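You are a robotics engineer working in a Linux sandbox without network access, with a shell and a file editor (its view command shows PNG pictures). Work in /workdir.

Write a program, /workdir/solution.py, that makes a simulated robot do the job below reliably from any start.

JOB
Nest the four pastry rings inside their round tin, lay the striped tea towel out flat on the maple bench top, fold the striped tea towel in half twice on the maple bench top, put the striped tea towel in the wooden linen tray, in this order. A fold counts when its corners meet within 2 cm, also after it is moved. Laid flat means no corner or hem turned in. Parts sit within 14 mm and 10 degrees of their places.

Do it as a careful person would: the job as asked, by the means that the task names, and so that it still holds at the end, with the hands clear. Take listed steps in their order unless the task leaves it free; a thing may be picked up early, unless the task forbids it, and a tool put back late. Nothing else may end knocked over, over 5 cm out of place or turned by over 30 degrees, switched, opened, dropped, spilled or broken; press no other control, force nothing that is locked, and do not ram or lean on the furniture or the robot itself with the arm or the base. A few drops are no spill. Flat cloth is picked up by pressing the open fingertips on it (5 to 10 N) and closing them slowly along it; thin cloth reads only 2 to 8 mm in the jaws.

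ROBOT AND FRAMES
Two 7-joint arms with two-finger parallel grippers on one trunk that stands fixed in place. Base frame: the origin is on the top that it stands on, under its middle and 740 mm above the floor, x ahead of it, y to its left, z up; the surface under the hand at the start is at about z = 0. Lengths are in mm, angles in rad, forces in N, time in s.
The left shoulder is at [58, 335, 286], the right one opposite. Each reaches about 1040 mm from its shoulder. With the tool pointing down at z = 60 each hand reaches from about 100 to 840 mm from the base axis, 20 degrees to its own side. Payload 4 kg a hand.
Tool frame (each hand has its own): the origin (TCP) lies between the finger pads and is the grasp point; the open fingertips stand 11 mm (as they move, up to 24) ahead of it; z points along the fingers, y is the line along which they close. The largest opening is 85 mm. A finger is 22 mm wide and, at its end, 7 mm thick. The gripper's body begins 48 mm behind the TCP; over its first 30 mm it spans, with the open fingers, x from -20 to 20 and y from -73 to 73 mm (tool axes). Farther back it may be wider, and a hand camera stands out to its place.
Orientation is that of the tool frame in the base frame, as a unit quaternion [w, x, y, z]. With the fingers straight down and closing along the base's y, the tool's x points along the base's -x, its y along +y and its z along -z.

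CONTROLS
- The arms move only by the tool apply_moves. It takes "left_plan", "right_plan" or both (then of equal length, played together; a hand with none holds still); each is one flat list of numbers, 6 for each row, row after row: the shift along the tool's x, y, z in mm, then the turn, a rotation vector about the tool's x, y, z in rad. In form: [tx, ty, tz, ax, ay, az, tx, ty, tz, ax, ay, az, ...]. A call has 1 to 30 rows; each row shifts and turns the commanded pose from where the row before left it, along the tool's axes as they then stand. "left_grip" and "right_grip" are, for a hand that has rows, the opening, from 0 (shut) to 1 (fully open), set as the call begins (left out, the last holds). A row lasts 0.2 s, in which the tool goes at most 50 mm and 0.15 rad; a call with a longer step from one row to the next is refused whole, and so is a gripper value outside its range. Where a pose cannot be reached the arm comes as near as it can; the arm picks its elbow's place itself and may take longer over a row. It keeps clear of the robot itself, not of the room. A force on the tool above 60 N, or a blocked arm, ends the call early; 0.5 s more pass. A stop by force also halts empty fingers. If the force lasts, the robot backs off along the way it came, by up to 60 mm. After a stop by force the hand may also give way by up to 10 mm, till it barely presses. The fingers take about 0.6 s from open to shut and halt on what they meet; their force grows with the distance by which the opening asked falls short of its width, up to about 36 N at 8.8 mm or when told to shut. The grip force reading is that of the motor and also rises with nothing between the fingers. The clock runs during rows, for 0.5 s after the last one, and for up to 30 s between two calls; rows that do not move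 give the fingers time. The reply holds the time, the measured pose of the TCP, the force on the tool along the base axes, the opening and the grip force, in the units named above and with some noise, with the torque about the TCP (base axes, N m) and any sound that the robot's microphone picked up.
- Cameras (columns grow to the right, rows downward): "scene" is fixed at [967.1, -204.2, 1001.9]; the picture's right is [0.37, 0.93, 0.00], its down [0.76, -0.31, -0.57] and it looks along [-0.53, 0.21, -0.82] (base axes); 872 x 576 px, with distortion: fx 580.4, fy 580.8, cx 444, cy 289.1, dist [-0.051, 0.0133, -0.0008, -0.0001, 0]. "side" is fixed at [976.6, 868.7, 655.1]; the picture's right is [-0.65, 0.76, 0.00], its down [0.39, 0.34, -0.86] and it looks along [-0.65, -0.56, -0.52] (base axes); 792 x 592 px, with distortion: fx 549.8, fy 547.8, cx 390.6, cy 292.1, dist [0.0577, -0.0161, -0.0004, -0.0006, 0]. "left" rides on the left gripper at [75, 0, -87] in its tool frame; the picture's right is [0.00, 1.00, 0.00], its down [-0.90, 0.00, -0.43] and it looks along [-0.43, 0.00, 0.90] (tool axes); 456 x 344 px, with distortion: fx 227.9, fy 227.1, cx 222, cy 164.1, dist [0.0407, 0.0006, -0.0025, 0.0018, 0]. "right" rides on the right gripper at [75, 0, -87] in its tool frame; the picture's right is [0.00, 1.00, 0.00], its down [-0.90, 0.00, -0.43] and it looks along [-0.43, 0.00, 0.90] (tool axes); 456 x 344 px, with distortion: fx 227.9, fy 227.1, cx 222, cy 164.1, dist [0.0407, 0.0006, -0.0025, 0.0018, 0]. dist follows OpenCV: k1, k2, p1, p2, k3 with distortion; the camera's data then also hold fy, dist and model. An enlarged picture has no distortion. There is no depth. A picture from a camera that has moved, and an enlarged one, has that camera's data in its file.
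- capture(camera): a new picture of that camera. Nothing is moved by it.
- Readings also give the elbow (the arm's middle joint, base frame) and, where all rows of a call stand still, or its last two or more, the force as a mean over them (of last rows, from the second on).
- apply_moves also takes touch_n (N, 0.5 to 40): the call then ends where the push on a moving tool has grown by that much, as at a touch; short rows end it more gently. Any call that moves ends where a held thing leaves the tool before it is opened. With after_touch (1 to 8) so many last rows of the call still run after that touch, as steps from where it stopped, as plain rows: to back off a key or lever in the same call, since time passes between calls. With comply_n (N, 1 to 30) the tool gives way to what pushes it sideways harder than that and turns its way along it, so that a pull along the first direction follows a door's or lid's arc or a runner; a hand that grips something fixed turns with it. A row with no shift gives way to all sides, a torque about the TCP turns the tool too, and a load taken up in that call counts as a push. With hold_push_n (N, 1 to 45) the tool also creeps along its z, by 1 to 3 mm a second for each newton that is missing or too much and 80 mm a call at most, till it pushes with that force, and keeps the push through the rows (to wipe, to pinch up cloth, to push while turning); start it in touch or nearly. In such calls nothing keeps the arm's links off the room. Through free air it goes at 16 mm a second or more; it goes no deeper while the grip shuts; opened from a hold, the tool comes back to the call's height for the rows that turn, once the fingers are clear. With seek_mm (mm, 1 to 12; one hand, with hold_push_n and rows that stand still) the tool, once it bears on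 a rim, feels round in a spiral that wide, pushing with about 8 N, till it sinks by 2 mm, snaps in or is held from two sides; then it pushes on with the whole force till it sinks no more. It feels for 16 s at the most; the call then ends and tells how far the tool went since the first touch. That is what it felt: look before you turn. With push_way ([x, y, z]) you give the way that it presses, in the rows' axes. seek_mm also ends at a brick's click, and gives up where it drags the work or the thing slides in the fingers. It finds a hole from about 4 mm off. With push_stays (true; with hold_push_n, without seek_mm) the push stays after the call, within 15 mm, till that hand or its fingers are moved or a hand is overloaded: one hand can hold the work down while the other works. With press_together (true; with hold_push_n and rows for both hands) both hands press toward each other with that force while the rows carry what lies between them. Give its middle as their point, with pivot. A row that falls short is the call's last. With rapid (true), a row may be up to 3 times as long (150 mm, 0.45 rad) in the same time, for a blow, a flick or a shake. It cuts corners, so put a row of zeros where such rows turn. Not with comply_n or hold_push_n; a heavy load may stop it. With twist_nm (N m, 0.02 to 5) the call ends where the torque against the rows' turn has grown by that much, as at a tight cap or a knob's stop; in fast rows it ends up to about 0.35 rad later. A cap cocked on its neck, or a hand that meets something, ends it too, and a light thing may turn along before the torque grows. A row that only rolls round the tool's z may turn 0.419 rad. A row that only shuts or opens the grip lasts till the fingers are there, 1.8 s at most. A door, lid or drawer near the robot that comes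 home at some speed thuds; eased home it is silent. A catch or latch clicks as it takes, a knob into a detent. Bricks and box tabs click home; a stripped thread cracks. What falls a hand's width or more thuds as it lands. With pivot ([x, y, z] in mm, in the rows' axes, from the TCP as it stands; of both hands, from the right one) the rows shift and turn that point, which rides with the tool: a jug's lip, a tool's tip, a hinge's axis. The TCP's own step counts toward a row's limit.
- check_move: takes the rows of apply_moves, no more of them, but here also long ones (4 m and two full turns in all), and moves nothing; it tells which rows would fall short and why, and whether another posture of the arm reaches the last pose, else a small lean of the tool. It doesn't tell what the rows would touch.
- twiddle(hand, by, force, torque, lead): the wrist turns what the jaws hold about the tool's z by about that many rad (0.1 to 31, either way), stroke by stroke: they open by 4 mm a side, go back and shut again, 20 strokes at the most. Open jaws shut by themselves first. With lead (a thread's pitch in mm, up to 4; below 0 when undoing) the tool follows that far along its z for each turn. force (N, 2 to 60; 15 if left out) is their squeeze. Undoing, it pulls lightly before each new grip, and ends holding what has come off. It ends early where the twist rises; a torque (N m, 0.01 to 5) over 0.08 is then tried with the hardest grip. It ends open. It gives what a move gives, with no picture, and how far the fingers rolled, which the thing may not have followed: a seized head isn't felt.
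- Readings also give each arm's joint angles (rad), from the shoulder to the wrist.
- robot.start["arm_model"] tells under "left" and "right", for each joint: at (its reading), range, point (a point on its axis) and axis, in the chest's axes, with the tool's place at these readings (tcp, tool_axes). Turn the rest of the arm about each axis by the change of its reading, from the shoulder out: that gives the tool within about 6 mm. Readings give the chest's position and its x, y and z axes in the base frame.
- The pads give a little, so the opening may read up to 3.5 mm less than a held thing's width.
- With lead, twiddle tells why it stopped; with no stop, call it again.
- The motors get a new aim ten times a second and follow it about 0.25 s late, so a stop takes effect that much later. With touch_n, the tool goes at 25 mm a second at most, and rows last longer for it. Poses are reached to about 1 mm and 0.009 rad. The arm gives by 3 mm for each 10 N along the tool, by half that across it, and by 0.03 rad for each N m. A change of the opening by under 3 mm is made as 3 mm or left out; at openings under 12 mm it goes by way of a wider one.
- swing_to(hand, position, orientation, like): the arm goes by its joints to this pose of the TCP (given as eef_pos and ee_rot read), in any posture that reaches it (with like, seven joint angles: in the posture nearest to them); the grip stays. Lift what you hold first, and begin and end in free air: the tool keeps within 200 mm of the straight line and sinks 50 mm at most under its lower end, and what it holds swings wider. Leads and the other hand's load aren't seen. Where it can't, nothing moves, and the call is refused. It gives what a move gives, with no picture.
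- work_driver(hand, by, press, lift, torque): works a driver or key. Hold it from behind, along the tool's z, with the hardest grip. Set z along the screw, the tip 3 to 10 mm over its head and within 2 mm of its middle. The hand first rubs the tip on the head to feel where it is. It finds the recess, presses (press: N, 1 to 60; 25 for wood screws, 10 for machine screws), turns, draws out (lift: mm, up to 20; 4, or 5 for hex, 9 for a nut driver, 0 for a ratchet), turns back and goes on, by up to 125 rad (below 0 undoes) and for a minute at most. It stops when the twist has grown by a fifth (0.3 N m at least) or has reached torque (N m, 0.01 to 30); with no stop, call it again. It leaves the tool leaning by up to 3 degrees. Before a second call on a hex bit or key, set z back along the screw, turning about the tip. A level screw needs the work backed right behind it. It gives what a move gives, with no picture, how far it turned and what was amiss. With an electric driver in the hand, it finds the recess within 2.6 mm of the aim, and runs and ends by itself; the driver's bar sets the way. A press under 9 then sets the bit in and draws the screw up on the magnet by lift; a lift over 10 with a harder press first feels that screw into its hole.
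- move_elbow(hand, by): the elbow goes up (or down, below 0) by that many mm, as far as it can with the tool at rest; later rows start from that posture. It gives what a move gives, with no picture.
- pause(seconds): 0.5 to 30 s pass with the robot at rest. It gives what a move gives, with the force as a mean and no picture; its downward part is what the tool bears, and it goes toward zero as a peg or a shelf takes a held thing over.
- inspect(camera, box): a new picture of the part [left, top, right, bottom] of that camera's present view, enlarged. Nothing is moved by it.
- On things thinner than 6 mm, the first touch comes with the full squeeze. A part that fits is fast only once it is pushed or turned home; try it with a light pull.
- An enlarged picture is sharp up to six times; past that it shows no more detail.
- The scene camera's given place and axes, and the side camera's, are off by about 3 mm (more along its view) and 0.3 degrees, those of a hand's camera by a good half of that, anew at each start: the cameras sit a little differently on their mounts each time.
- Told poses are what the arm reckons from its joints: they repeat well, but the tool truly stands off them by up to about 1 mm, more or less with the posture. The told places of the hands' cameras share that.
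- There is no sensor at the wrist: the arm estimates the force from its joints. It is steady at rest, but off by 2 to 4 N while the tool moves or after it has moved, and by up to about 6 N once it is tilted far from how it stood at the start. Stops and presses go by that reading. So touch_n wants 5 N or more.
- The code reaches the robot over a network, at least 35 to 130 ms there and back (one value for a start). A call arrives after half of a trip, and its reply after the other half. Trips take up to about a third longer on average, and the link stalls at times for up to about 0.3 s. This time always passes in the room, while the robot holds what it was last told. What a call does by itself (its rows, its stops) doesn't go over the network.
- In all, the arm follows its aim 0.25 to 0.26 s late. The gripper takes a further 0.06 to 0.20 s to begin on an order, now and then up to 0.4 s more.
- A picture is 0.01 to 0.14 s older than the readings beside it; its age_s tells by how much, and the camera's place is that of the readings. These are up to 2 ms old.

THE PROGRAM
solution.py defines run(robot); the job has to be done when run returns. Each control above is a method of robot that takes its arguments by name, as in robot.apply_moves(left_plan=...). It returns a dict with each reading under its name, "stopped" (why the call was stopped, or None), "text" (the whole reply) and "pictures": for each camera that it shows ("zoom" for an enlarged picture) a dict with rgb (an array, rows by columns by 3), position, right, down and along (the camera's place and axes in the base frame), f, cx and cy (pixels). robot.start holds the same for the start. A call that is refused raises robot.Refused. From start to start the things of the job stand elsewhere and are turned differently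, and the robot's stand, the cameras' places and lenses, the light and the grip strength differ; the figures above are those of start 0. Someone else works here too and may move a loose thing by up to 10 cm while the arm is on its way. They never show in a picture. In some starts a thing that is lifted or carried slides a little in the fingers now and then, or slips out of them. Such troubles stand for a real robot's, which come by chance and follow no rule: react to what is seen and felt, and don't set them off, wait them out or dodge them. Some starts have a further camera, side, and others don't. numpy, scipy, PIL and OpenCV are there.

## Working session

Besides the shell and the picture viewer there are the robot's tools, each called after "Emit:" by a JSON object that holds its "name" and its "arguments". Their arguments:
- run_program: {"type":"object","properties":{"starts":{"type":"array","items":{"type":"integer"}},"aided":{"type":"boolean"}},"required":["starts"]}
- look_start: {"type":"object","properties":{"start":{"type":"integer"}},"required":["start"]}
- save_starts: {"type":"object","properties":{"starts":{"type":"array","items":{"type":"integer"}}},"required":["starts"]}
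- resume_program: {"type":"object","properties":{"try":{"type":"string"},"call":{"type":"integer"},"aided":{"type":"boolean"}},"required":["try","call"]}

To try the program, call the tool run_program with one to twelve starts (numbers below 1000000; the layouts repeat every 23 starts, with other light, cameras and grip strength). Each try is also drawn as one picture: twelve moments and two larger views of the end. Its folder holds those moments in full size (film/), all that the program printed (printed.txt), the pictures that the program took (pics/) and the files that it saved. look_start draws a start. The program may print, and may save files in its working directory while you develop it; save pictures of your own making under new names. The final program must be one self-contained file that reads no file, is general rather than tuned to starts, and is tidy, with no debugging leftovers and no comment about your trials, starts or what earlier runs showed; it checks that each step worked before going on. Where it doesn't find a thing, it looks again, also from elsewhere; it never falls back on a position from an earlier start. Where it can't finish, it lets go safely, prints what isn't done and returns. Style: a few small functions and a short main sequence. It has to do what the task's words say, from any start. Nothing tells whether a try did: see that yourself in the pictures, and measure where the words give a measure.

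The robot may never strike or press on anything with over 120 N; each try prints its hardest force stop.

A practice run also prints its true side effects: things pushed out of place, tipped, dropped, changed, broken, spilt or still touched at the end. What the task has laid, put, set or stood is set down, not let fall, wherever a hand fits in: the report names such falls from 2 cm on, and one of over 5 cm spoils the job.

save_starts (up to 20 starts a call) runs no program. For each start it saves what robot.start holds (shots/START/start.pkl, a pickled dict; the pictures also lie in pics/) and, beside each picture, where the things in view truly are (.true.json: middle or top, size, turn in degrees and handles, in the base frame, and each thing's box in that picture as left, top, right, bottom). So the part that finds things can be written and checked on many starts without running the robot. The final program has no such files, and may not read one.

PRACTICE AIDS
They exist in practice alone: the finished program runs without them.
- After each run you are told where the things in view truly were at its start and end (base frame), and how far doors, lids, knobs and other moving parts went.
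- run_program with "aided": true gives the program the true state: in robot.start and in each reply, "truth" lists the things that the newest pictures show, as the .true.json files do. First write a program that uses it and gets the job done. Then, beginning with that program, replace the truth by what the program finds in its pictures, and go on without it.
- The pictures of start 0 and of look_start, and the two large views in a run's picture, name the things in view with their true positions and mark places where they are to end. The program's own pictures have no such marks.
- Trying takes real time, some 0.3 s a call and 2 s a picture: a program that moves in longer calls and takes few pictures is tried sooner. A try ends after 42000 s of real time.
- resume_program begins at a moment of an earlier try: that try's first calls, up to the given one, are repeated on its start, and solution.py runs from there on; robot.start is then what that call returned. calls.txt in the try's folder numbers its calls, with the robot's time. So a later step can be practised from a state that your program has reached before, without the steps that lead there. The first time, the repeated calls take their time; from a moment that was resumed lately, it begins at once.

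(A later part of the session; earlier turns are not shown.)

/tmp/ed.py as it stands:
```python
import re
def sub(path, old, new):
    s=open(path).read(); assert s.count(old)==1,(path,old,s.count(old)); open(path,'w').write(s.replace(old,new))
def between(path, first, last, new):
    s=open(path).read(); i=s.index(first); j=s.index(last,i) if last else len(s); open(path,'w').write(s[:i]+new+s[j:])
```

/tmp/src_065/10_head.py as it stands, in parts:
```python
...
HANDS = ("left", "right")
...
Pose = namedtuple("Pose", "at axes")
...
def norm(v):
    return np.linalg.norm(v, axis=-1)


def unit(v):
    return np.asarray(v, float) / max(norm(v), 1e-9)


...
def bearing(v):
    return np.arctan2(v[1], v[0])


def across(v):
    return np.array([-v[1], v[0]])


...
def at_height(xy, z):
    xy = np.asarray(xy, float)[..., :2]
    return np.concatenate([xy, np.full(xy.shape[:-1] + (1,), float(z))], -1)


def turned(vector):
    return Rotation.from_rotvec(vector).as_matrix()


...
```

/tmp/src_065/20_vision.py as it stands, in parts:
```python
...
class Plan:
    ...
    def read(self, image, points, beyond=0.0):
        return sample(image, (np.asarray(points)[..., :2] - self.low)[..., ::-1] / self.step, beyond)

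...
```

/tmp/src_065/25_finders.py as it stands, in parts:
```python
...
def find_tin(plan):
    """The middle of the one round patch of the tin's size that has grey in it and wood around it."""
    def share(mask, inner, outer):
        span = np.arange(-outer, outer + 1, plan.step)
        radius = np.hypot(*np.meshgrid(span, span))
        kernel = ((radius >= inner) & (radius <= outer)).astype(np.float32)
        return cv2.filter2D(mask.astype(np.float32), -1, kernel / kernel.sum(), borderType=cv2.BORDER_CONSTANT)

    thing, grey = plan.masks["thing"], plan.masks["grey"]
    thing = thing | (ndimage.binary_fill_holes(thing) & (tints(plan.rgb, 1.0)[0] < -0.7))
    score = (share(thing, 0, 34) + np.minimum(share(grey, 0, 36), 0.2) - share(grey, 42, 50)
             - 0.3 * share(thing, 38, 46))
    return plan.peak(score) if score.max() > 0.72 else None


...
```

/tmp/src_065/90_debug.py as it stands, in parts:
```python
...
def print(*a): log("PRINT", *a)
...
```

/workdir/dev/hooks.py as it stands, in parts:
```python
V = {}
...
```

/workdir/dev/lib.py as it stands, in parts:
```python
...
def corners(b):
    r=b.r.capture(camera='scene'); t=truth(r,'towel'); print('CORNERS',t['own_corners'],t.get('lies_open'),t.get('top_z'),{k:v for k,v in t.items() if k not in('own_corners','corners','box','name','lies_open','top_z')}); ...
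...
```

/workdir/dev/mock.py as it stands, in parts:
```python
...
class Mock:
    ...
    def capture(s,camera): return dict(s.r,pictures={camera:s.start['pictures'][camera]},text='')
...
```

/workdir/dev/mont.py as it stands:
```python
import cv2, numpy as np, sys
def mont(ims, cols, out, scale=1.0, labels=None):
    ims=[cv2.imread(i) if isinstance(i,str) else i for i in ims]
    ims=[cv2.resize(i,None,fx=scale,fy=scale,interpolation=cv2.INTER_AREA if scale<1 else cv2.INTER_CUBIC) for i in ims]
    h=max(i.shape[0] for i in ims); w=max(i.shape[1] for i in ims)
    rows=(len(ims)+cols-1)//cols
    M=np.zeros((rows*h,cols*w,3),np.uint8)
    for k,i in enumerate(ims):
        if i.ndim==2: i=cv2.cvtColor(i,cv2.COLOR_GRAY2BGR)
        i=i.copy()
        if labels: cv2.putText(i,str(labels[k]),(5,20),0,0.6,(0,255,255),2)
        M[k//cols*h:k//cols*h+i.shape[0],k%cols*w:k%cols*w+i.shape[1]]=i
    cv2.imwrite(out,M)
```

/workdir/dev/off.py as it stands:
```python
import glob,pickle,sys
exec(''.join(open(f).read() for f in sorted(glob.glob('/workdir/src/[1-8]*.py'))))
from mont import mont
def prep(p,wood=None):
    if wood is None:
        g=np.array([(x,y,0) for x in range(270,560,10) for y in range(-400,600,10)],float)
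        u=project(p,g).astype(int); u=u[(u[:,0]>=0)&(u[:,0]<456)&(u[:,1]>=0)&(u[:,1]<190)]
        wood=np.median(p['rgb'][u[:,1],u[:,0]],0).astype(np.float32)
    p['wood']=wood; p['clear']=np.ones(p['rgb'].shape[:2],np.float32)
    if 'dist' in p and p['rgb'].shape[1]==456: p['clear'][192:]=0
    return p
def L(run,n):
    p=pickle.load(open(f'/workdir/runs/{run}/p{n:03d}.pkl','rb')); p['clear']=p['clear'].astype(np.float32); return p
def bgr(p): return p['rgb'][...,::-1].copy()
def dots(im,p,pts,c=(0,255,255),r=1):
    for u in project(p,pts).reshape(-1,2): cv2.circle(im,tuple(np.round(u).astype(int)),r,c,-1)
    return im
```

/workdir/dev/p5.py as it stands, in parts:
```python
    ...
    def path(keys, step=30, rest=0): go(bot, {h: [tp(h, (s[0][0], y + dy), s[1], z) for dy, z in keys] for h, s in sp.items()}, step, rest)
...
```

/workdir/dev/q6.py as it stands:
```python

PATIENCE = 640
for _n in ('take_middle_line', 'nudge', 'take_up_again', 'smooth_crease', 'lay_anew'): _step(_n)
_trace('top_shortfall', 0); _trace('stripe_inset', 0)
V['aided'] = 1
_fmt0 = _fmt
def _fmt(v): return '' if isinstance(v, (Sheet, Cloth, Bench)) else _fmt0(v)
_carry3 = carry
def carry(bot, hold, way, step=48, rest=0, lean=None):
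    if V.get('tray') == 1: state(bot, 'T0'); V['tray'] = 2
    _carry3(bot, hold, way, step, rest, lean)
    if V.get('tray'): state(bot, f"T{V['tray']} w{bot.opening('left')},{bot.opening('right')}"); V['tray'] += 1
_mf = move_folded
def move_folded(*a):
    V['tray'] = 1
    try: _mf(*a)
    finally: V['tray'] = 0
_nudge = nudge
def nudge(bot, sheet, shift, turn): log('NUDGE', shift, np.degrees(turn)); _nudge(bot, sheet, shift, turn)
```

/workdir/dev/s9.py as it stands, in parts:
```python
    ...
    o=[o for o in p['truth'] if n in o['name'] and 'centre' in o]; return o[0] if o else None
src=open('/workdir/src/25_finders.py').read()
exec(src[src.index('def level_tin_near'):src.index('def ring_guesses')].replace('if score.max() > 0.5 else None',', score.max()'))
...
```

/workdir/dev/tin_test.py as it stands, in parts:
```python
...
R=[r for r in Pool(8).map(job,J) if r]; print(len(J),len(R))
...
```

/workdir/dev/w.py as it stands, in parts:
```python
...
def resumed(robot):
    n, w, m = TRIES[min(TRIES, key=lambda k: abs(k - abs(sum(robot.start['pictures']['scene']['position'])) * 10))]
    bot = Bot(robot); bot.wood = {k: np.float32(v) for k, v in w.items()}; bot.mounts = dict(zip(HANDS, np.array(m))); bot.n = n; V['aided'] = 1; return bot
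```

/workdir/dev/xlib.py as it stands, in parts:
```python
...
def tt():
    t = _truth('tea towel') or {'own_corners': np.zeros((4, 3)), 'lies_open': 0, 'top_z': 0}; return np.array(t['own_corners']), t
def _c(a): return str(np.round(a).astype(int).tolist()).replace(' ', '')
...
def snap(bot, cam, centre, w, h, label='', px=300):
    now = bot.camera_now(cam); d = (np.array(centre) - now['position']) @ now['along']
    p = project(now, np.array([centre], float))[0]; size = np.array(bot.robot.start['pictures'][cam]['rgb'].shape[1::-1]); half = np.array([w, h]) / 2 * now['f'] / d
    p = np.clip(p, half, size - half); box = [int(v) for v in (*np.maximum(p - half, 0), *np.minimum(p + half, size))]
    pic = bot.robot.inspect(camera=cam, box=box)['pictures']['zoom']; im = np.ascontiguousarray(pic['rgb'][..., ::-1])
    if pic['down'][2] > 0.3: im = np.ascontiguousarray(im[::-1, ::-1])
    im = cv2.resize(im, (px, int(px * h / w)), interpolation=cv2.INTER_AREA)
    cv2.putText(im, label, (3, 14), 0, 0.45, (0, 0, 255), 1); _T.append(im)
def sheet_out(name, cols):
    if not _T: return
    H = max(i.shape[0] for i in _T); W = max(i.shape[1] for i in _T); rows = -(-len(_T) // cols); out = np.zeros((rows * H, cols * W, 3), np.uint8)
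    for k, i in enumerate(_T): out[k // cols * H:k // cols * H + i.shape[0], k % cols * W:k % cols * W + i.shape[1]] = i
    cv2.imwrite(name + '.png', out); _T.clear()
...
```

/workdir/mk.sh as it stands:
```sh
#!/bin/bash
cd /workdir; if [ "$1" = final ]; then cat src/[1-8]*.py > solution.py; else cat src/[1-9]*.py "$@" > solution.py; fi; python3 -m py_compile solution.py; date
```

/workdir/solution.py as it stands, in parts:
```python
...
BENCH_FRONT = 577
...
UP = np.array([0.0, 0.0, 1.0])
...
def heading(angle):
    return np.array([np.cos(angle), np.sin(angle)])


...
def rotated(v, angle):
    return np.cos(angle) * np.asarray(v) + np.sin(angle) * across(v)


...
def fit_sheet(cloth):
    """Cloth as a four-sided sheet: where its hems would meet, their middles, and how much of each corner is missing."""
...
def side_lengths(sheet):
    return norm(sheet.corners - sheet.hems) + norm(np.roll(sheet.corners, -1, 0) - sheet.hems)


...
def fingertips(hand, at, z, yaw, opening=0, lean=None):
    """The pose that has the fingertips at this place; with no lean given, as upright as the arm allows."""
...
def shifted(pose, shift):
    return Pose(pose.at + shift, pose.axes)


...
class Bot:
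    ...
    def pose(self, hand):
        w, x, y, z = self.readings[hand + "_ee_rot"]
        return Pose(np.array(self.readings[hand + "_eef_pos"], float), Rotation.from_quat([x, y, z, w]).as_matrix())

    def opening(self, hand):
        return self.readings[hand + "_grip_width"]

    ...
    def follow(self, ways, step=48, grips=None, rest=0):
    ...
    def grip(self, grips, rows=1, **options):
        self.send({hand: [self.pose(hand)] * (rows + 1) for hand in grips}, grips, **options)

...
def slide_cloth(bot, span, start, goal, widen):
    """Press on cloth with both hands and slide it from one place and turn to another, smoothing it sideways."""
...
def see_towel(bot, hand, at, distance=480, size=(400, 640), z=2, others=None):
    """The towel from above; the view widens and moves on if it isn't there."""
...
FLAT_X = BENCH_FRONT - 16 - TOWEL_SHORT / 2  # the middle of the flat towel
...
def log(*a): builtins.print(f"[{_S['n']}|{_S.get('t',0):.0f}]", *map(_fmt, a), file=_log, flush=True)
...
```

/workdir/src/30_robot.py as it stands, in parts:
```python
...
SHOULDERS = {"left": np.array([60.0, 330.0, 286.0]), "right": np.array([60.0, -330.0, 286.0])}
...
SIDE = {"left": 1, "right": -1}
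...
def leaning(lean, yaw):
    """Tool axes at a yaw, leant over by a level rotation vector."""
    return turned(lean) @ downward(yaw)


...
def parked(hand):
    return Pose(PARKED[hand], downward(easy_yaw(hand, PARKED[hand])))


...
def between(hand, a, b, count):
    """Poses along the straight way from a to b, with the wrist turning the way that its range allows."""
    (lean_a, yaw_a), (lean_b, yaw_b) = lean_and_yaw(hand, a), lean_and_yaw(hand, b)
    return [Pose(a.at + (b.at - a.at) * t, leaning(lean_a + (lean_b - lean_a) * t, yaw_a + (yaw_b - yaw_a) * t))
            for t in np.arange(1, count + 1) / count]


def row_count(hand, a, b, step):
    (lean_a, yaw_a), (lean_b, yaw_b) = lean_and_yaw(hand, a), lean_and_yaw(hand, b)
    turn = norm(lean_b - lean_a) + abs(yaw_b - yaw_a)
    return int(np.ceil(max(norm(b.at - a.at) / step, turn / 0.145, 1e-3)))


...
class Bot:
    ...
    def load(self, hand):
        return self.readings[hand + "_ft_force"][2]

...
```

```bash
cd /workdir && python3 - <<'EOF'
exec(open('/tmp/ed.py').read())
sub('src/25_finders.py','''    """The middle of the one round patch of the tin's size that has grey in it and wood around it."""''',
'''    """The middle of the one round patch of the tin's size that has grey in it, wood around it and is no lone ring."""''')
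sub('src/25_finders.py','''             - 0.3 * share(thing, 38, 46))
''','''             - 0.3 * share(thing, 38, 46))
    score -= np.maximum(share(plan.masks["blue"], 0, 36) - 10 * share(plan.masks["red"], 0, 30), 0)
''')
EOF
cat dev/y1.py dev/y2.py dev/w.py dev/wood2.py dev/lastn.sh; for s in 143 147 149 142 145; do grep -n "STEP fold_along" runs/067_start$s/log.txt | head -1; grep -B3 "STEP fold_along" runs/067_start$s/log.txt | head -3 | cut -c1-250;  grep "mount_error" runs/067_start$s/log.txt | tr '\n' ' '; echo; done; sed -n '225,235p' runs/067_start143/calls.txt | cut -c1-150
```

```text
def rel(bot, tag, v=None, pic=None):
    bot.robot.capture(camera='scene'); c, t = tt(); q = c[V['order']]; o = q[:, :2] - q[1:3, :2].mean(0)
    if v is None: log('STATE', tag, _c(q), 'w', bot.opening('left'), bot.opening('right')); return
    log('STATE', tag, 'v', _c(o @ v), 'u', _c(o @ across(v)), 'z', _c(q[:, 2]), 'all', f'{max(norm(a - b) for a in c for b in c):.0f}', 'at', _c(q[1:3].mean(0)), 'top', t['top_z'], 'w', bot.opening('left'), bot.opening('right'))
def shot(bot, hand, tag, w=130, h=100): snap(bot, hand, at_height(tips_of(bot.pose(hand), bot.opening(hand)), min(12, 0) + max(tips_of(bot.pose(hand), bot.opening(hand))[2], 8)), w, h, tag, 300)
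def find_order(bot, sheet):
    bot.robot.capture(camera='scene'); c, t = tt(); far = np.argsort(-c[:, 0]); f, n = far[:2], far[2:]
    V['order'] = ORDERS.get(bot.n) or [f[np.argmax(c[f, 2])], f[np.argmin(c[f, 2])], n[np.argmin(c[n, 2])], n[np.argmax(c[n, 2])]]
ORDERS = {}
def free_tent(bot, spots, height, kind, left=SHEET_PINCH):
    (crease, yaw), (hems, _) = spots["left"], spots["right"]
    if all(pinch(bot, {"left": spots["left"]}, k) for k in (left, CORNER_PINCHES[1])): raise Trouble("no crease")
    shot(bot, 'left', f"L {bot.opening('left')}")
    slope = np.arcsin(height / norm(crease - hems))
    bot.follow({"left": [fingertips("left", hems + (crease - hems) * np.cos(slope), height, yaw)], "right": [fingertips("right", hems + (0, -40), 150, yaw - np.pi, kind.opening)]}, 30, grips={'right': kind.opening})
    bot.move('right', fingertips("right", hems, 45, yaw - np.pi, kind.opening)); snap(bot, 'right', at_height(hems, 8), 170, 130, f'tent {height}', 300); rel(bot, 'tent')
    bot.move('right', fingertips("right", hems, 15, yaw - np.pi, kind.opening, level_lean('right', hems, yaw))); bot.grip({'right': kind.opening}, 7, hold_push_n=kind.force); shot(bot, 'right', 'pressed')
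    bad = gather(bot, ['right'], kind); shot(bot, 'right', f"R {bot.opening('right')}", 90, 70); rel(bot, 'gathered')
    if bad: raise Trouble('no hems')
def fold2(bot, grasp, insets=(10, 14), flip=True, slant=1.05):
    sheet = fit_sheet(see_towel(bot, "left", (FLAT_X, 105), 480, (400, 340), 5)); y = sheet.hems.mean(0)[1]
    find_order(bot, sheet); rel(bot, 'doubled')
    middle, length, way = np.array([290, y + 10]), TOWEL_SHORT / 2, heading(-0.17)
    crease, hem = sheet.hems[[0, 2]]; at, hold = hold_along(crease, hem, insets)
    grasp(bot, spots_of(hold, at))
    if flip: hold['right'] = (hold['right'][0], hold['right'][1] - np.pi)
    carry(bot, hold, [(at, length + 20, 0)], 20, 3); rel(bot, 'hang', heading(0)); V['at'] = middle
    if V.get('stop'): return
    V['aided'] = 0; lay_doubled(bot, hold, length, middle + way * (length / 2 - 10), way, bearing(across(way)) - bearing(crease - hem), slant=slant); rel(bot, 'FOLDED', -way)
def _run(robot):
    bot = resumed(robot); V['stop'] = 1
    h, k = {124: (70, Pinch(80, 8, 3, 9)), 125: (50, Pinch(56, 8, 3, 9)), 127: (90, Pinch(80, 8, 3, 9))}[bot.n]
    try: fold2(bot, lambda b, s: free_tent(b, s, h, k))
    except Trouble as t: print(t)
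    finally: sheet_out('exp', 4)

def t_step(bot):
    tray = Bench(bot).bring_tray(); sheet = fit_sheet(see_towel(bot, "left", V['at'], 350, (280, 360), 7))
    inward = across(unit(sheet.corners[0] - sheet.corners[3])); rel(bot, 'before', inward)
    at, hold, inward = take_crease(bot, sheet); rel(bot, 'pinched', inward); shot(bot, 'right', 'pinched', 130, 100)
    way = -rect_axes(tray)[1]; v = -way
    turn, rim = bearing(way) - bearing(-inward), tray.at - way * (TRAY_SIZE[1] - TRAY_WALL) / 2
    bend, start = crossing((at, inward), (rim, way)), rim - 55 * way
    carry(bot, hold, [((1 - t) ** 2 * at + 2 * t * (1 - t) * bend + t ** 2 * start, 20, turn * t) for t in np.linspace(0.2, 1, 5)], 20); rel(bot, 'turned', v)
    carry(bot, hold, [(rim + ahead * way, z, turn) for ahead, z in ((-25, 46), (25, 46), (60, 34))], 20); rel(bot, 'rim', v)
    carry(bot, hold, [(rim + 110 * way, 24, turn), (tray.at + (FOLDED_HANG - 9 - TOWEL_SHORT / 4) * way, TRAY_FLOOR + 9, turn)], 20); rel(bot, 'laid', v); shot(bot, 'right', 'laid', 130, 100)
    bot.grip(dict.fromkeys(HANDS, 40)); rel(bot, 'opened', v); shot(bot, 'right', 'opened', 130, 100)
    release(bot, hold); rel(bot, 'released', v); snap(bot, 'right', at_height(tips_of(bot.pose('right')), 10), 200, 150, 'released', 300)
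def _run(robot):
    global HEMS_STILL, HEMS_PINCH
    bot = resumed(robot)
    HEMS_STILL, HEMS_PINCH = {127: (1, Pinch(44, 10, 3.2, 6.5)), 124: (0, Pinch(42, 10, 3.2, 6.5))}[bot.n]
    def grasp(b, s): take_middle_line(b, s); shot(b, 'right', f"R {b.opening('right')}")
    try: fold2(bot, grasp, (10, 11), flip=False); t_step(bot)
    except Trouble as t: print(t)
    finally: sheet_out('exp', 5)
TRIES = {15732: (126, {'left': [158.0, 140.0, 101.0], 'right': [184.0, 166.0, 126.0], 'scene': [188.0, 165.0, 123.0]}, [[-1.4, -0.4, -0.3], [-0.5, 0.3, 2.7]]), 13574: (129, {'left': [211.0, 159.0, 107.0], 'right': [206.0, 168.0, 119.0], 'scene': [218.0, 178.0, 127.0]}, [[0.8, -1.1, -0.1], [0.3, -2.3, 2.7]]), 13286: (131, {'left': [162.0, 138.0, 101.0], 'right': [166.0, 138.0, 101.0], 'scene': [162.0, 145.0, 111.0]}, [[1.0, -1.6, 2.1], [3.6, 0.9, 0.9]]), 28020: (130, {'left': [167.0, 137.0, 97.0], 'right': [149.0, 122.0, 86.0], 'scene': [150.0, 124.0, 89.0]}, [[0.9, 0.1, -2.1], [-1.3, -0.7, 2.1]]), 15646: (125, {'left': [165.0, 140.0, 100.0], 'right': [161.0, 162.0, 128.0], 'scene': [155.0, 138.0, 103.0]}, [[0.1, 0.4, -2.5], [2.7, 0.9, 1.5]]), 25765: (127, {'left': [145.0, 127.0, 93.0], 'right': [151.0, 131.0, 98.0], 'scene': [156.0, 140.0, 106.0]}, [[-0.1, -1.5, 1.2], [-2.1, -1.1, -0.0]]), 20049: (124, {'left': [189.0, 158.0, 112.0], 'right': [192.0, 160.0, 111.0], 'scene': [185.0, 149.0, 102.0]}, [[-0.3, 2.0, 0.1], [-0.7, 0.9, 1.2]]), 37817: (128, {'left': [180.0, 163.0, 121.0], 'right': [155.0, 138.0, 106.0], 'scene': [112.0, 104.0, 78.0]}, [[0.8, -0.4, 3.3], [0.0, 0.0, 0.0]])}
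def resumed(robot):
    n, w, m = TRIES[min(TRIES, key=lambda k: abs(k - abs(sum(robot.start['pictures']['scene']['position'])) * 10))]
    bot = Bot(robot); bot.wood = {k: np.float32(v) for k, v in w.items()}; bot.mounts = dict(zip(HANDS, np.array(m))); bot.n = n; V['aided'] = 1; return bot
"""wood2.py run... -> dev/w.py with wood colours and mount errors of those tries, keyed by the scene camera"""
import sys,pickle,glob,re
T={}
for pat in sys.argv[1:]:
  for d in glob.glob(f'/workdir/runs/{pat}*'):
    w={}
    for f in sorted(glob.glob(d+'/p*.pkl')):
        p=pickle.load(open(f,'rb')); w.setdefault(p['camera'],[round(float(v),1) for v in p['wood']])
        if p['camera']=='scene': key=int(abs(sum(p['position']))*10)
        if len(w)==3: break
    m=[eval(re.findall(r'\[[^\[]*\]$',l.strip())[0]) for l in open(d+'/log.txt') if '< mount_error' in l]
    T[key]=(int(d.split('start')[1]),w,m)
open('/workdir/dev/w.py','w').write(f"""TRIES = {T}
def resumed(robot):
    n, w, m = TRIES[min(TRIES, key=lambda k: abs(k - abs(sum(robot.start['pictures']['scene']['position'])) * 10))]
    bot = Bot(robot); bot.wood = {{k: np.float32(v) for k, v in w.items()}}; bot.mounts = dict(zip(HANDS, np.array(m))); bot.n = n; V['aided'] = 1; return bot
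""")
print(sorted(T))
#!/bin/bash
cd /workdir; date; ds=$(ls -d runs/*/ | tail -${1:-1}); for d in $ds; do echo $d; grep -E "STATE|TRIAL|PRINT|Trouble:|Error|PINCH" $d/log.txt | cut -c1-200; done
python3 -c "
import cv2,numpy as np,sys
ims=[cv2.imread(d+'exp.png') for d in sys.argv[1:]]; ims=[i for i in ims if i is not None]
if ims: w=max(i.shape[1] for i in ims); cv2.imwrite('v/exp.png',np.vstack([np.pad(i,((0,0),(0,w-i.shape[1]),(0,0))) for i in ims]))" $ds
274:[218|304] STEP fold_along
[216|301]    mv l[544,212,145] F[-1,1,0] w24.4/0.1 j[0.1,0.6,-0.2] r[247,212,145] F[-1,1,-2] w23.5/0.1 j[1.6,0.8,0.7] 6
[217|304]    mv l[411,105,384] F[-1,1,-1] w84.7/0.1 j[0.3,0.3,-0.3] r[400,-441,329] F[0,2,0] w23.5/0.1 j[0.7,0.2,1.3] 16
[218|304] SEEN open 0.5 top 15 area 0.52 miss [0,0,1,2] len [336,236,332,236] pairs 6,10 all 338 T [[560,-2,1],[562,-8,1],[225,-10,6],[224,-1,1]] S [[564,229],[228,229],[226,-7],[559,-7]]
[3|5] < mount_error [2.3, -0.4, -1.7] [5|5] < mount_error [-0.6, -0.3, 0.1] 
282:[225|318] STEP fold_along
[223|314]    mv l[545,213,145] F[-2,0,-2] w24.4/0.1 j[0.2,0.6,-0.1] r[248,213,144] F[0,-1,0] w24.4/0.0 j[1.6,0.8,0.8] 6
[224|318]    mv l[411,102,383] F[-2,-2,-2] w85.1/0.0 j[0.5,0.3,-0.2] r[402,-440,331] F[-1,-1,1] w24.4/0.0 j[0.7,0.2,1.3] 16
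[225|318] SEEN open 0.51 top 14 area 0.52 miss [0,1,2,4] len [332,237,333,237] pairs 7,8 all 337 T [[560,-5,1],[555,-9,3],[223,-12,2],[225,-4,1]] S [[562,228],[229,228],[225,-10],[558,-10]]
[3|5] < mount_error [0.0, 0.0, 0.0] [5|5] < mount_error [0.2, 1.2, 2.0] 
301:[239|319] STEP fold_along
[237|315]    mv l[544,213,145] F[0,1,1] w24.4/0.1 j[-0.1,0.7,-0.5] r[248,212,144] F[1,0,-2] w24.4/0.1 j[1.6,0.9,0.8] 6
[238|319]    mv l[412,104,384] F[2,0,2] w84.8/0.1 j[0.1,0.3,-0.7] r[400,-440,331] F[2,0,-1] w24.4/0.1 j[0.8,0.2,1.3] 16
[239|319] SEEN open 0.51 top 14 area 0.52 miss [1,1,3,4] len [335,240,339,236] pairs 5,12 all 339 T [[557,-8,1],[554,-11,4],[218,-10,2],[223,1,1]] S [[562,224],[228,230],[220,-9],[558,-11]]
[3|5] < mount_error [2.6, -0.8, -3.0] [5|5] < mount_error [-0.9, 0.9, 2.9] 
297:[235|305] STEP fold_along
[233|302]    mv l[544,213,145] F[2,1,-2] w23.5/0.1 j[0.2,0.6,-0.0] r[248,213,144] F[-1,0,0] w23.5/0.1 j[1.6,0.8,0.7] 6
[234|305]    mv l[411,106,386] F[0,-1,-1] w84.7/0.0 j[0.5,0.3,-0.1] r[403,-440,331] F[0,-1,1] w23.5/0.0 j[0.7,0.2,1.3] 16
[235|305] SEEN open 0.5 top 15 area 0.51 miss [1,2,2,6] len [329,239,335,234] pairs 8,8 all 341 T [[564,-3,1],[557,-7,3],[223,-11,3],[228,-5,1]] S [[560,226],[231,228],[226,-11],[562,-8]]
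[3|5] < mount_error [-0.7, -0.0, -2.2] [5|5] < mount_error [-0.5, 1.1, -1.6] 
384:[312|448] STEP fold_along
[310|444]    mv l[544,212,145] F[-1,0,-2] w24.3/0.0 j[0.0,0.6,-0.4] r[248,213,144] F[-1,0,0] w24.3/0.1 j[1.6,0.9,0.8] 6
[311|448]    mv l[412,106,385] F[-2,-1,0] w85.1/0.1 j[0.2,0.3,-0.5] r[398,-440,329] F[1,1,1] w24.3/0.1 j[0.8,0.2,1.3] 16
[312|448] SEEN open 0.51 top 16 area 0.51 miss [0,0,3,4] len [335,239,333,235] pairs 15,7 all 337 T [[560,-6,1],[557,-5,16],[226,-10,4],[223,-4,1]] S [[562,224],[227,228],[227,-11],[560,-11]]
[3|5] < mount_error [-1.3, 0.5, -2.5] [5|5] < mount_error [-1.7, -0.1, 1.8] 
225 315.0 s apply_moves
226 315.9 s apply_moves
227 316.9 s apply_moves
228 317.7 s apply_moves
229 321.6 s apply_moves
230 323.7 s apply_moves
231 325.0 s apply_moves
232 326.7 s apply_moves
233 327.7 s apply_moves
234 328.7 s apply_moves
235 329.8 s apply_moves
```

```bash
cd /workdir && cat > dev/ik.py <<'EOF'
import sys; sys.path.insert(0,'/workdir/dev')
from off import *
M=pickle.load(open('/workdir/shots/140/start.pkl','rb'))['arm_model']
def fk(hand,q):
    m=M[hand]; R=np.eye(3); t=np.zeros(3); ax=[]; pt=[]
    for i in range(7):
        a=R@unit(m['axis'][i]); p=R@np.array(m['point'][i])+t; ax.append(a); pt.append(p)
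        T=turned(a*(q[i]-m['at'][i])); R=T@R; t=T@(t-p)+p
    tcp=R@np.array(m['tcp'])+t; axes=R@np.array(m['tool_axes']).T
    J=np.array([np.concatenate([np.cross(a,tcp-p)/300,a]) for a,p in zip(ax,pt)]).T
    return Pose(tcp+[0,0,286],axes),J,pt[3]+[0,0,286]
def track(hand,q,poses,up=0.0):
    lo,hi=np.array(M[hand]['range']).T; out=[]
    for goal in poses:
        for _ in range(30):
            p,J,el=fk(hand,q); e=np.concatenate([(goal.at-p.at)/300,Rotation.from_matrix(goal.axes@p.axes.T).as_rotvec()])
            Ji=J.T@np.linalg.inv(J@J.T+1e-4*np.eye(6)); dq=Ji@e
            dq+=(np.eye(7)-Ji@J)@(-up*q*[0,0,1,0,0,0,0])
            q=np.clip(q+dq,lo,hi)
        out.append((q.copy(),norm(e[:3])*300,norm(e[3:]),el))
    return out
if __name__=='__main__':
  for y in (105,50,160):
   for hand in HANDS:
    s=SIDE[hand]; lean=np.array([0,-s*0.82]); Y=y+s*97
    def P(x,yy,z,yaw,lean=lean):
        axes=leaning(-at_height(across(lean),0),yaw); return Pose(np.array([x,yy,z])-24*axes[:,2],axes)
    way=[parked(hand),P(520,y+s*80,100,-np.pi,0*lean),P(602,Y+s*45,80,-np.pi),P(602,Y+s*45,3,-np.pi),P(602,Y,3,-np.pi)]
    way+=[P(449+153*np.cos(t),Y,16+110*np.sin(t),-np.pi-s*t) for t in np.linspace(0,np.pi,9)]+[P(296,Y+s*40,100,-np.pi-s*np.pi),parked(hand)]
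    q=np.array([-s*bearing(parked(hand).at-SHOULDERS[hand]),0.2,0,1.5,0,1.4,0.]); q=track(hand,q,[way[0]],0.1)[-1][0]
    print(hand,y)
    for a,b in zip(way,way[1:]):
        o=track(hand,q,between(hand,a,b,row_count(hand,a,b,30)),0.002); q=o[-1][0]
        if y==105 or max(x[1] for x in o)>1 or max(x[2] for x in o)>0.02 or b is way[-3]: print('  ',np.round(b.at),np.round(q,2),'err',round(max(x[1] for x in o)),round(max(x[2] for x in o),2),'elbow',np.round(o[-1][3]))
EOF
python3 dev/ik.py
```

```text
left 105
   [520. 185. 124.] [ 0.12  0.63 -0.29  1.64  0.22  0.9  -0.49] err 0 0.0 elbow [305. 307. 628.]
   [602. 265.  96.] [-0.63  1.08 -0.67  1.39 -0.26  1.01  0.37] err 0 0.0 elbow [353. 554. 489.]
   [602. 265.  19.] [-0.61  1.2  -0.61  1.38 -0.27  0.92  0.47] err 0 0.0 elbow [378. 558. 441.]
   [602. 220.  19.] [-0.54  1.19 -0.61  1.43 -0.32  0.84  0.46] err 0 0.0 elbow [391. 534. 446.]
   [602. 220.  32.] [-0.53  1.16 -0.6   1.43 -0.33  0.85  0.46] err 0 0.0 elbow [388. 531. 457.]
   [590. 220.  74.] [-0.59  1.09 -0.69  1.48 -0.27  0.87  0.76] err 0 0.0 elbow [366. 541. 484.]
   [557. 220. 110.] [-0.67  1.02 -0.79  1.6  -0.22  0.84  1.09] err 0 0.0 elbow [333. 558. 511.]
   [508. 220. 134.] [-0.79  0.95 -0.9   1.77 -0.17  0.78  1.42] err 0 0.0 elbow [293. 578. 533.]
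   [449. 220. 142.] [-0.93  0.93 -1.02  1.96 -0.1   0.69  1.76] err 0 0.0 elbow [253. 602. 543.]
   [390. 220. 134.] [-1.05  0.95 -1.11  2.15  0.01  0.58  2.09] err 0 0.0 elbow [220. 629. 535.]
   [341. 220. 110.] [-1.13  1.02 -1.13  2.31  0.18  0.45  2.38] err 0 0.0 elbow [204. 655. 512.]
   [308. 220.  74.] [-1.14  1.11 -1.05  2.41  0.41  0.32  2.65] err 0 0.0 elbow [208. 674. 477.]
   [296. 220.  32.] [-1.1   1.22 -0.92  2.43  0.67  0.21  2.91] err 0 0.0 elbow [229. 684. 437.]
   [296. 260. 116.] [-1.38  1.1  -1.27  2.37  0.43  0.59  2.99] err 0 0.0 elbow [122. 698. 481.]
   [300. 640. 330.] [-0.96  0.2  -0.05  1.56  0.01  1.38 -0.01] err 0 0.0 elbow [104. 401. 698.]
right 105
   [520.  25. 124.] [ 0.57  0.81 -0.16  1.25  0.13  1.1  -0.75] err 0 0.0 elbow [ 319. -170.  577.]
   [602. -55.  96.] [-0.29  1.06 -0.72  1.47 -0.33  0.68  0.17] err 0 0.0 elbow [ 408. -443.  495.]
   [602. -55.  19.] [-0.28  1.2  -0.69  1.47 -0.34  0.59  0.28] err 0 0.0 elbow [ 434. -444.  441.]
   [602. -10.  19.] [-0.19  1.21 -0.67  1.44 -0.38  0.55  0.26] err 0 0.0 elbow [ 444. -409.  440.]
   [602. -10.  32.] [-0.18  1.18 -0.67  1.45 -0.4   0.56  0.25] err 0 0.0 elbow [ 439. -407.  451.]
   [590. -10.  74.] [-0.22  1.11 -0.74  1.5  -0.31  0.57  0.52] err 0 0.0 elbow [ 423. -420.  478.]
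   [557. -10. 110.] [-0.29  1.03 -0.84  1.62 -0.22  0.52  0.8 ] err 0 0.0 elbow [ 403. -439.  505.]
   [508. -10. 134.] [-0.36  0.98 -0.95  1.79 -0.13  0.42  1.07] err 0 0.0 elbow [ 381. -459.  526.]
   [449. -10. 142.] [-0.42  0.94 -1.05  1.98 -0.01  0.29  1.32] err 0 0.0 elbow [ 364. -476.  538.]
   [390. -10. 134.] [-0.44  0.93 -1.09  2.17  0.15  0.12  1.53] err 0 0.0 elbow [ 359. -479.  542.]
   [341. -10. 110.] [-0.36  0.93 -1.01  2.33  0.34 -0.1   1.72] err 0 0.0 elbow [ 368. -457.  544.]
   [308. -10.  74.] [-0.2   0.93 -0.78  2.44  0.54 -0.36  1.96] err 0 0.0 elbow [ 388. -402.  540.]
   [296. -10.  32.] [-0.01  1.   -0.52  2.47  0.68 -0.6   2.27] err 0 0.0 elbow [ 412. -340.  517.]
   [296. -50. 116.] [-0.39  0.78 -0.87  2.5   0.96 -0.27  1.93] err 0 0.0 elbow [ 328. -449.  588.]
   [ 400. -440.  330.] [-0.79  0.15 -0.56  1.64  0.08  1.37 -0.09] err 0 0.0 elbow [  98. -378.  702.]
left 50
   [296. 165.  32.] [-0.83  1.15 -0.8   2.5   0.82 -0.07  2.64] err 0 0.0 elbow [313. 618. 461.]
right 50
   [296. -65.  32.] [-0.29  1.06 -0.62  2.51  0.69 -0.47  2.46] err 0 0.0 elbow [ 407. -441.  497.]
left 160
   [296. 275.  32.] [-1.31  1.26 -1.    2.34  0.63  0.46  3.05] err 0 0.0 elbow [153. 718. 421.]
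right 160
   [296.  45.  32.] [ 0.23  0.95 -0.44  2.39  0.65 -0.64  2.1 ] err 0 0.0 elbow [ 394. -259.  532.]
```

```bash
cd /workdir && python3 dev/wood2.py 067_ && cat > dev/g1.py <<'EOF'

OVERHANG, EDGE_INSET, EDGE_DEPTH, EDGE_LEAN = 38, 13, 21, 0.82

def edge_grip(hand, at, z, roll=0.0, opening=0):
    """The pose that holds cloth by its faces from the hand's own side, rolled over toward the robot by so much."""
    swivel = -0.08 * SIDE[hand] * roll
    return fingertips(hand, at, z, -np.pi - SIDE[hand] * roll + swivel, opening, rotated((0, -SIDE[hand] * EDGE_LEAN), swivel))

def push_over_edge(bot, sheet, y):
    far, turn = sheet.corners[[0, 3]].mean(0), bearing(sheet.hems[3] - sheet.hems[1])
    slide_cloth(bot, 170, (far - 55 * heading(turn), turn), (np.array([BENCH_FRONT + OVERHANG - 55, y]), 0), 0)

def scene_shot(bot, at, tag, w=260, h=200): snap(bot, 'scene', np.array(at, float), w, h, tag, 400)
def rel(bot, tag):
    bot.robot.capture(camera='scene'); c, t = tt()
    log('STATE', tag, _c(c), 'all', f'{max(norm(a - b) for a in c for b in c):.0f}', 'top', t['top_z'], 'w', bot.opening('left'), bot.opening('right'), 'j', *[np.round(bot.readings[h + '_joint angles'], 2) for h in HANDS])

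def fold_over(bot, sheet, y, arc=110, low=18, roll=2.8, ahead=0):
    length = side_lengths(sheet)[::2].mean()
    push_over_edge(bot, sheet, y)
    sheet = fit_sheet(see_towel(bot, "left", (430, y), 480, (400, 340), 5))
    starts, goals = {}, {}
    for hand, far, near in (("left", 0, 1), ("right", 3, 2)):
        out, inward = unit(sheet.corners[far] - sheet.corners[near]), np.array([0, -SIDE[hand]])
        goals[hand] = sheet.corners[near] + (EDGE_INSET - ahead) * out + (EDGE_DEPTH + 1) * inward
        starts[hand] = sheet.corners[near] + (length - EDGE_INSET) * out + EDGE_DEPTH * inward
    log('STATE starts', starts, goals)
    aside = {hand: np.array([0, SIDE[hand] * 45]) for hand in HANDS}
    bot.follow({hand: [edge_grip(hand, at + aside[hand], z) for z in (90, 3)] for hand, at in starts.items()}, grips=dict.fromkeys(HANDS, 50))
    bot.follow({hand: [edge_grip(hand, at, 3)] for hand, at in starts.items()}, 12)
    rel(bot, 'in'); scene_shot(bot, (*starts['right'], 10), 'in R', 160, 120); scene_shot(bot, (*starts['left'], 10), 'in L', 160, 120)
    bot.grip(dict.fromkeys(HANDS, 0))
    rel(bot, 'shut'); scene_shot(bot, (*starts['right'], 10), 'shut R', 160, 120)
    def way(ts): return {hand: [edge_grip(hand, starts[hand] + (goals[hand] - starts[hand]) * (1 - np.cos(t)) / 2, 3 + (low - 3) * t / np.pi + arc * np.sin(t), roll * t / np.pi) for t in ts] for hand in HANDS}
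    ts = np.linspace(0, np.pi, 9)
    bot.follow(way(ts[1:5]), 25); rel(bot, 'mid'); scene_shot(bot, (450, y, 50), 'mid', 440, 330)
    bot.follow(way(ts[5:]), 25); rel(bot, 'end'); scene_shot(bot, (360, y, 20), 'end', 360, 270)
    bot.grip(dict.fromkeys(HANDS, 14)); rel(bot, 'opened')
    bot.follow({hand: [shifted(bot.pose(hand), -45 * bot.pose(hand).axes[:, 2]), shifted(bot.pose(hand), -45 * bot.pose(hand).axes[:, 2] + 70 * UP)] for hand in HANDS}, 15)
    rel(bot, 'released'); scene_shot(bot, (360, y, 20), 'released', 360, 270)
    sheet = fit_sheet(see_towel(bot, "left", (370, y), 350, (280, 360), 7)); snap(bot, 'left', np.array([370., y, 5]), 320, 240, 'top', 400)
    return sheet

def _run(robot):
    bot = resumed(robot); V['aided'] = 0
    try:
        sheet = fit_sheet(see_towel(bot, "left", (FLAT_X, 105), 480, (400, 340), 5)); y = sheet.hems.mean(0)[1]
        fold_over(bot, sheet, 105)
    except Trouble as t: print(t)
    finally: sheet_out('exp', 4)
EOF
./mk.sh dev/xlib.py dev/hooks.py dev/w.py dev/q6.py dev/g1.py; sed -i 's/^_fmt0 = _fmt$/_fmt0 = _fmt/' dev/q6.py; grep -n "^def _run\|^_run\|^def run" solution.py
```

```text
[14642, 16162, 16714, 17722, 17778, 18221, 19529, 22995, 23211, 23216, 24563, 24991]
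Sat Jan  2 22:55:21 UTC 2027
1737:def run(robot):
1802:_run = run
1803:def run(robot):
1943:def _run(robot):
```

Emit:
{"name": "resume_program", "arguments": {"try": "067_start143", "call": 217, "aided": true}}

```text
start 143: the program ran to its end; ended at 359 s after 38 calls; force stops 0; side effects: none; picture: runs/068_start143/film.png
truly, at the start (base frame, mm): shallow round tin middle [483.0, 432.0, 17.0], turned -108.0 degrees; red pastry ring middle [486.0, 353.0, 24.0], turned 164.0 degrees; yellow pastry ring middle [341.0, 401.0, 24.0], turned 30.0 degrees; green pastry ring middle [360.0, 476.0, 24.0], turned 65.0 degrees; blue pastry ring middle [407.0, 302.0, 20.0], turned 65.0 degrees; striped tea towel middle [395.0, 109.0, 22.0], its own corners [[381.0, 131.0, 1.0], [287.0, 35.0, 1.0], [411.0, 46.0, 33.0], [539.0, 222.0, 2.0]], 22% lying open; maple bench top top [182.0, 80.0, 0.0], turned 90.0 degrees; wooden linen tray top [371.0, -344.0, 6.0], turned 90.0 degrees; long drying board middle [418.0, 418.0, 5.0], turned 91.0 degrees
truly, at the end (base frame, mm): shallow round tin middle [483.0, 433.0, 17.0], turned -108.0 degrees; red pastry ring middle [483.0, 432.0, 27.0], turned 108.0 degrees; yellow pastry ring middle [482.0, 433.0, 27.0], turned 0.0 degrees; green pastry ring middle [483.0, 433.0, 27.0], turned 52.0 degrees; blue pastry ring middle [482.0, 433.0, 27.0], turned 6.0 degrees; striped tea towel middle [364.0, 110.0, 5.0], its own corners [[479.0, 102.0, 1.0], [274.0, 5.0, 16.0], [271.0, -9.0, 6.0], [271.0, -1.0, 1.0]], 27% lying open; maple bench top top [182.0, 80.0, 0.0], turned 90.0 degrees; wooden linen tray top [371.0, -344.0, 6.0], turned 90.0 degrees; wooden linen tray middle [371.0, -344.0,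 15.0], turned 90.0 degrees; long drying board middle [418.0, 418.0, 5.0], turned 92.0 degrees
truly, parts that move: small pan clasp turns from 0 (shut) to 90 (open) degrees: 90 at the start, 90 to 90 on the way, 90 at the end; cream bakery box right lid wing turns from 90 (shut) to 0 (open) degrees: 0 at the start, 0 to 0 on the way, 0 at the end; cream bakery box lid flap turns from 90 (shut) to 0 (open) degrees: 0 at the start, 0 to 0 on the way, 0 at the end; cream bakery box lid turns from 90 (shut) to 0 (open) degrees: 0 at the start, 0 to 0 on the way, 0 at the end; cream bakery box right back ear turns from 90 (shut) to 0 (open) degrees: 0 at the start, 0 to 0 on the way, 0 at the end; cream bakery box right side turns from 90 (shut) to 0 (open) degrees: 0 at the start, 0 to 0 on the way, 0 at the end; cream bakery box back wall turns from 90 (shut) to 0 (open) degrees: -0 at the start, -0 to -0 on the way, -0 at the end; cream bakery box right front ear turns from 90 (shut) to 0 (open) degrees: -0 at the start, -0 to -0 on the way, -0 at the end
```

```bash
cd /workdir && cut -c1-260 runs/068_start143/log.txt | tail -52; cp runs/068_start143/exp.png v/exp.png
```

```text
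[1|306]    mv l[410,106,385] F[-2,1,0] w85.1/0.0 j[0.3,0.3,-0.3] r[401,-440,329] F[0,1,0] w23.5/0.1 j[0.7,0.2,1.3] 2
[2|306] SEEN open 0.5 top 15 area 0.51 miss [0,0,0,0] len [336,236,330,236] pairs 6,10 all 338 T [[560,-2,1],[562,-8,1],[225,-10,6],[224,-1,1]] S [[564,229],[229,229],[228,-7],[559,-6]]
[2|306] STEP slide_cloth
[3|310]    mv l[505,195,27] F[-2,1,0] w40.0/0.0 j[0.2,0.8,-0.2] r[508,25,26] F[2,1,-2] w40.5/0.0 j[1.1,1.0,0.8] 15
[4|312]    mv l[506,196,24] F[-2,2,9] w40.5/0.2 j[0.2,0.8,-0.2] r[509,26,24] F[1,1,8] w40.5/0.9 j[1.1,1.0,0.8] 5
[5|314]    mv l[559,190,24] F[-3,2,8] w40.5/0.7 j[0.1,0.8,-0.2] r[558,20,24] F[-2,0,8] w40.7/1.0 j[1.0,1.1,0.8] 7
[6|315]    mv l[559,190,28] F[-1,1,0] w40.0/0.0 j[0.2,0.8,-0.2] r[558,18,26] F[1,-1,-2] w39.6/0.0 j[1.0,1.1,0.8] 1
[7|316]    mv l[559,190,28] F[-1,1,0] w49.9/0.1 j[0.2,0.8,-0.2] r[558,18,26] F[1,-1,-2] w49.5/0.1 j[0.9,1.1,0.8] 1
[8|317]    mv l[558,190,97] F[-1,2,-2] w49.9/0.1 j[0.1,0.7,-0.2] r[558,18,96] F[1,0,-2] w49.5/0.0 j[1.0,1.0,0.8] 3
[9|318]    mv l[559,190,121] F[-2,2,1] w49.9/0.0 j[0.1,0.7,-0.2] r[558,18,121] F[0,2,0] w49.5/0.2 j[1.0,1.0,0.8] 1
[10|321]    mv l[444,105,383] F[1,1,1] w85.1/0.1 j[0.3,0.3,-0.3] r[402,-439,332] F[2,1,0] w49.5/0.0 j[0.7,0.2,1.2] 12
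[11|321] SEEN open 0.49 top 15 area 0.46 miss [1,1,1,2] len [296,236,301,235] pairs 11,10 all 335 T [[598,-8,-17],[607,-13,-12],[274,-9,6],[273,0,1]] S [[576,223],[281,230],[276,-7],[577,-13]]
[11|321] STATE starts {left:[601.0, 201.1],right:[595.7, 7.9]} {left:[294.0, 207.5],right:[288.7, 15.2]}
[12|325]    mv l[602,266,21] F[-1,-2,1] w49.9/0.1 j[-0.5,1.1,-0.4] r[595,-53,20] F[-1,-2,-3] w49.5/0.1 j[0.4,1.1,0.5] 13
[13|326]    mv l[600,218,19] F[1,1,-1] w49.9/0.0 j[-0.5,1.1,-0.5] r[594,-9,20] F[1,-1,-3] w49.5/0.1 j[0.4,1.1,0.5] 4
[14|326] STATE in [[599,-8,-16],[606,-11,-12],[274,-9,6],[273,0,1]] all 333 top 15.00 w 49.90 49.50 j [-0.5, 1.1, -0.5, 1.4, -0.5, 0.9, 0.6] [0.4, 1.1, 0.5, 1.5, -1.5, 1.2, 0.8]
[17|328]    mv l[600,219,19] F[1,1,-1] w2.0/21.1 j[-0.5,1.1,-0.5] r[595,-9,20] F[1,-1,-3] w11.7/21.6 j[0.4,1.1,0.5] 1
[18|328] STATE shut [[598,6,-4],[611,-1,5],[275,-10,6],[273,0,1]] all 338 top 15.00 w 2.00 11.70 j [-0.5, 1.1, -0.5, 1.4, -0.5, 0.9, 0.6] [0.4, 1.1, 0.5, 1.5, -1.5, 1.2, 0.8]
[20|331]    mv l[450,223,138] F[0,-1,0] w1.5/21.9 j[-0.9,0.9,-0.9] r[444,-7,138] F[2,-2,-4] w2.0/21.8 j[0.5,0.7,0.4] 12
[21|331] STATE mid [[564,85,1],[445,22,134],[276,-10,6],[275,-1,1]] all 303 top 137.00 w 1.50 2.00 j [-0.9, 0.9, -0.9, 1.9, -0.1, 0.8, 1.7] [0.5, 0.7, 0.4, 2.0, -1.4, 1.1, 2.3]
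[23|338]    mv l[298,224,34] F[0,-1,0] w1.5/21.6 j[-1.1,1.3,-1.0] r[293,-2,34] F[2,0,-2] w2.0/21.5 j[-0.2,1.1,-0.9] 12
[24|338] STATE end [[479,102,1],[270,15,26],[272,-10,6],[271,0,1]] all 235 top 33.00 w 1.50 2.00 j [-1.1, 1.3, -1.0, 2.3, 0.6, 0.5, 2.7] [-0.2, 1.1, -0.9, 2.3, 0.5, -0.1, 2.3]
[26|340]    mv l[298,224,34] F[0,0,0] w13.6/0.0 j[-1.1,1.3,-1.0] r[293,-2,34] F[2,-1,-2] w14.1/0.0 j[-0.2,1.1,-0.9] 1
[27|340] STATE opened [[479,102,1],[277,19,25],[271,-9,6],[271,0,1]] all 236 top 34.00 w 13.60 14.10 j [-1.1, 1.3, -1.0, 2.3, 0.6, 0.5, 2.7] [-0.2, 1.1, -0.9, 2.3, 0.5, -0.1, 2.4]
[28|342]    mv l[305,256,135] F[-1,0,-1] w13.6/0.1 j[-1.3,1.2,-1.4] r[300,-33,135] F[-1,-2,-4] w14.1/0.0 j[-0.5,1.0,-1.2] 8
[29|342] STATE released [[479,102,1],[274,5,16],[271,-9,6],[271,-1,1]] all 236 top 34.00 w 13.60 14.10 j [-1.3, 1.2, -1.4, 2.2, 0.4, 0.8, 2.7] [-0.5, 1.0, -1.2, 2.3, 0.4, 0.2, 2.3]
[31|343]    mv l[306,257,250] F[0,-1,0] w13.6/0.2 j[-1.4,1.0,-1.7] 3
[32|352]     swing_to
[33|358]    mv l[361,104,258] F[-1,1,0] w85.1/0.1 j[0.1,0.3,-0.7] r[402,-439,331] F[0,0,0] w14.1/0.2 j[-0.8,0.2,-0.6] 30
[34|358] SEEN open 0.27 top 34 area 0.27 miss [2,2,9,5] len [161,237,152,244] pairs 227,9 all 236 T [[479,102,1],[274,5,16],[271,-9,6],[271,-1,1]] S [[444,224],[284,231],[266,-5],[418,-10]]
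[35|358] real 198.48
```

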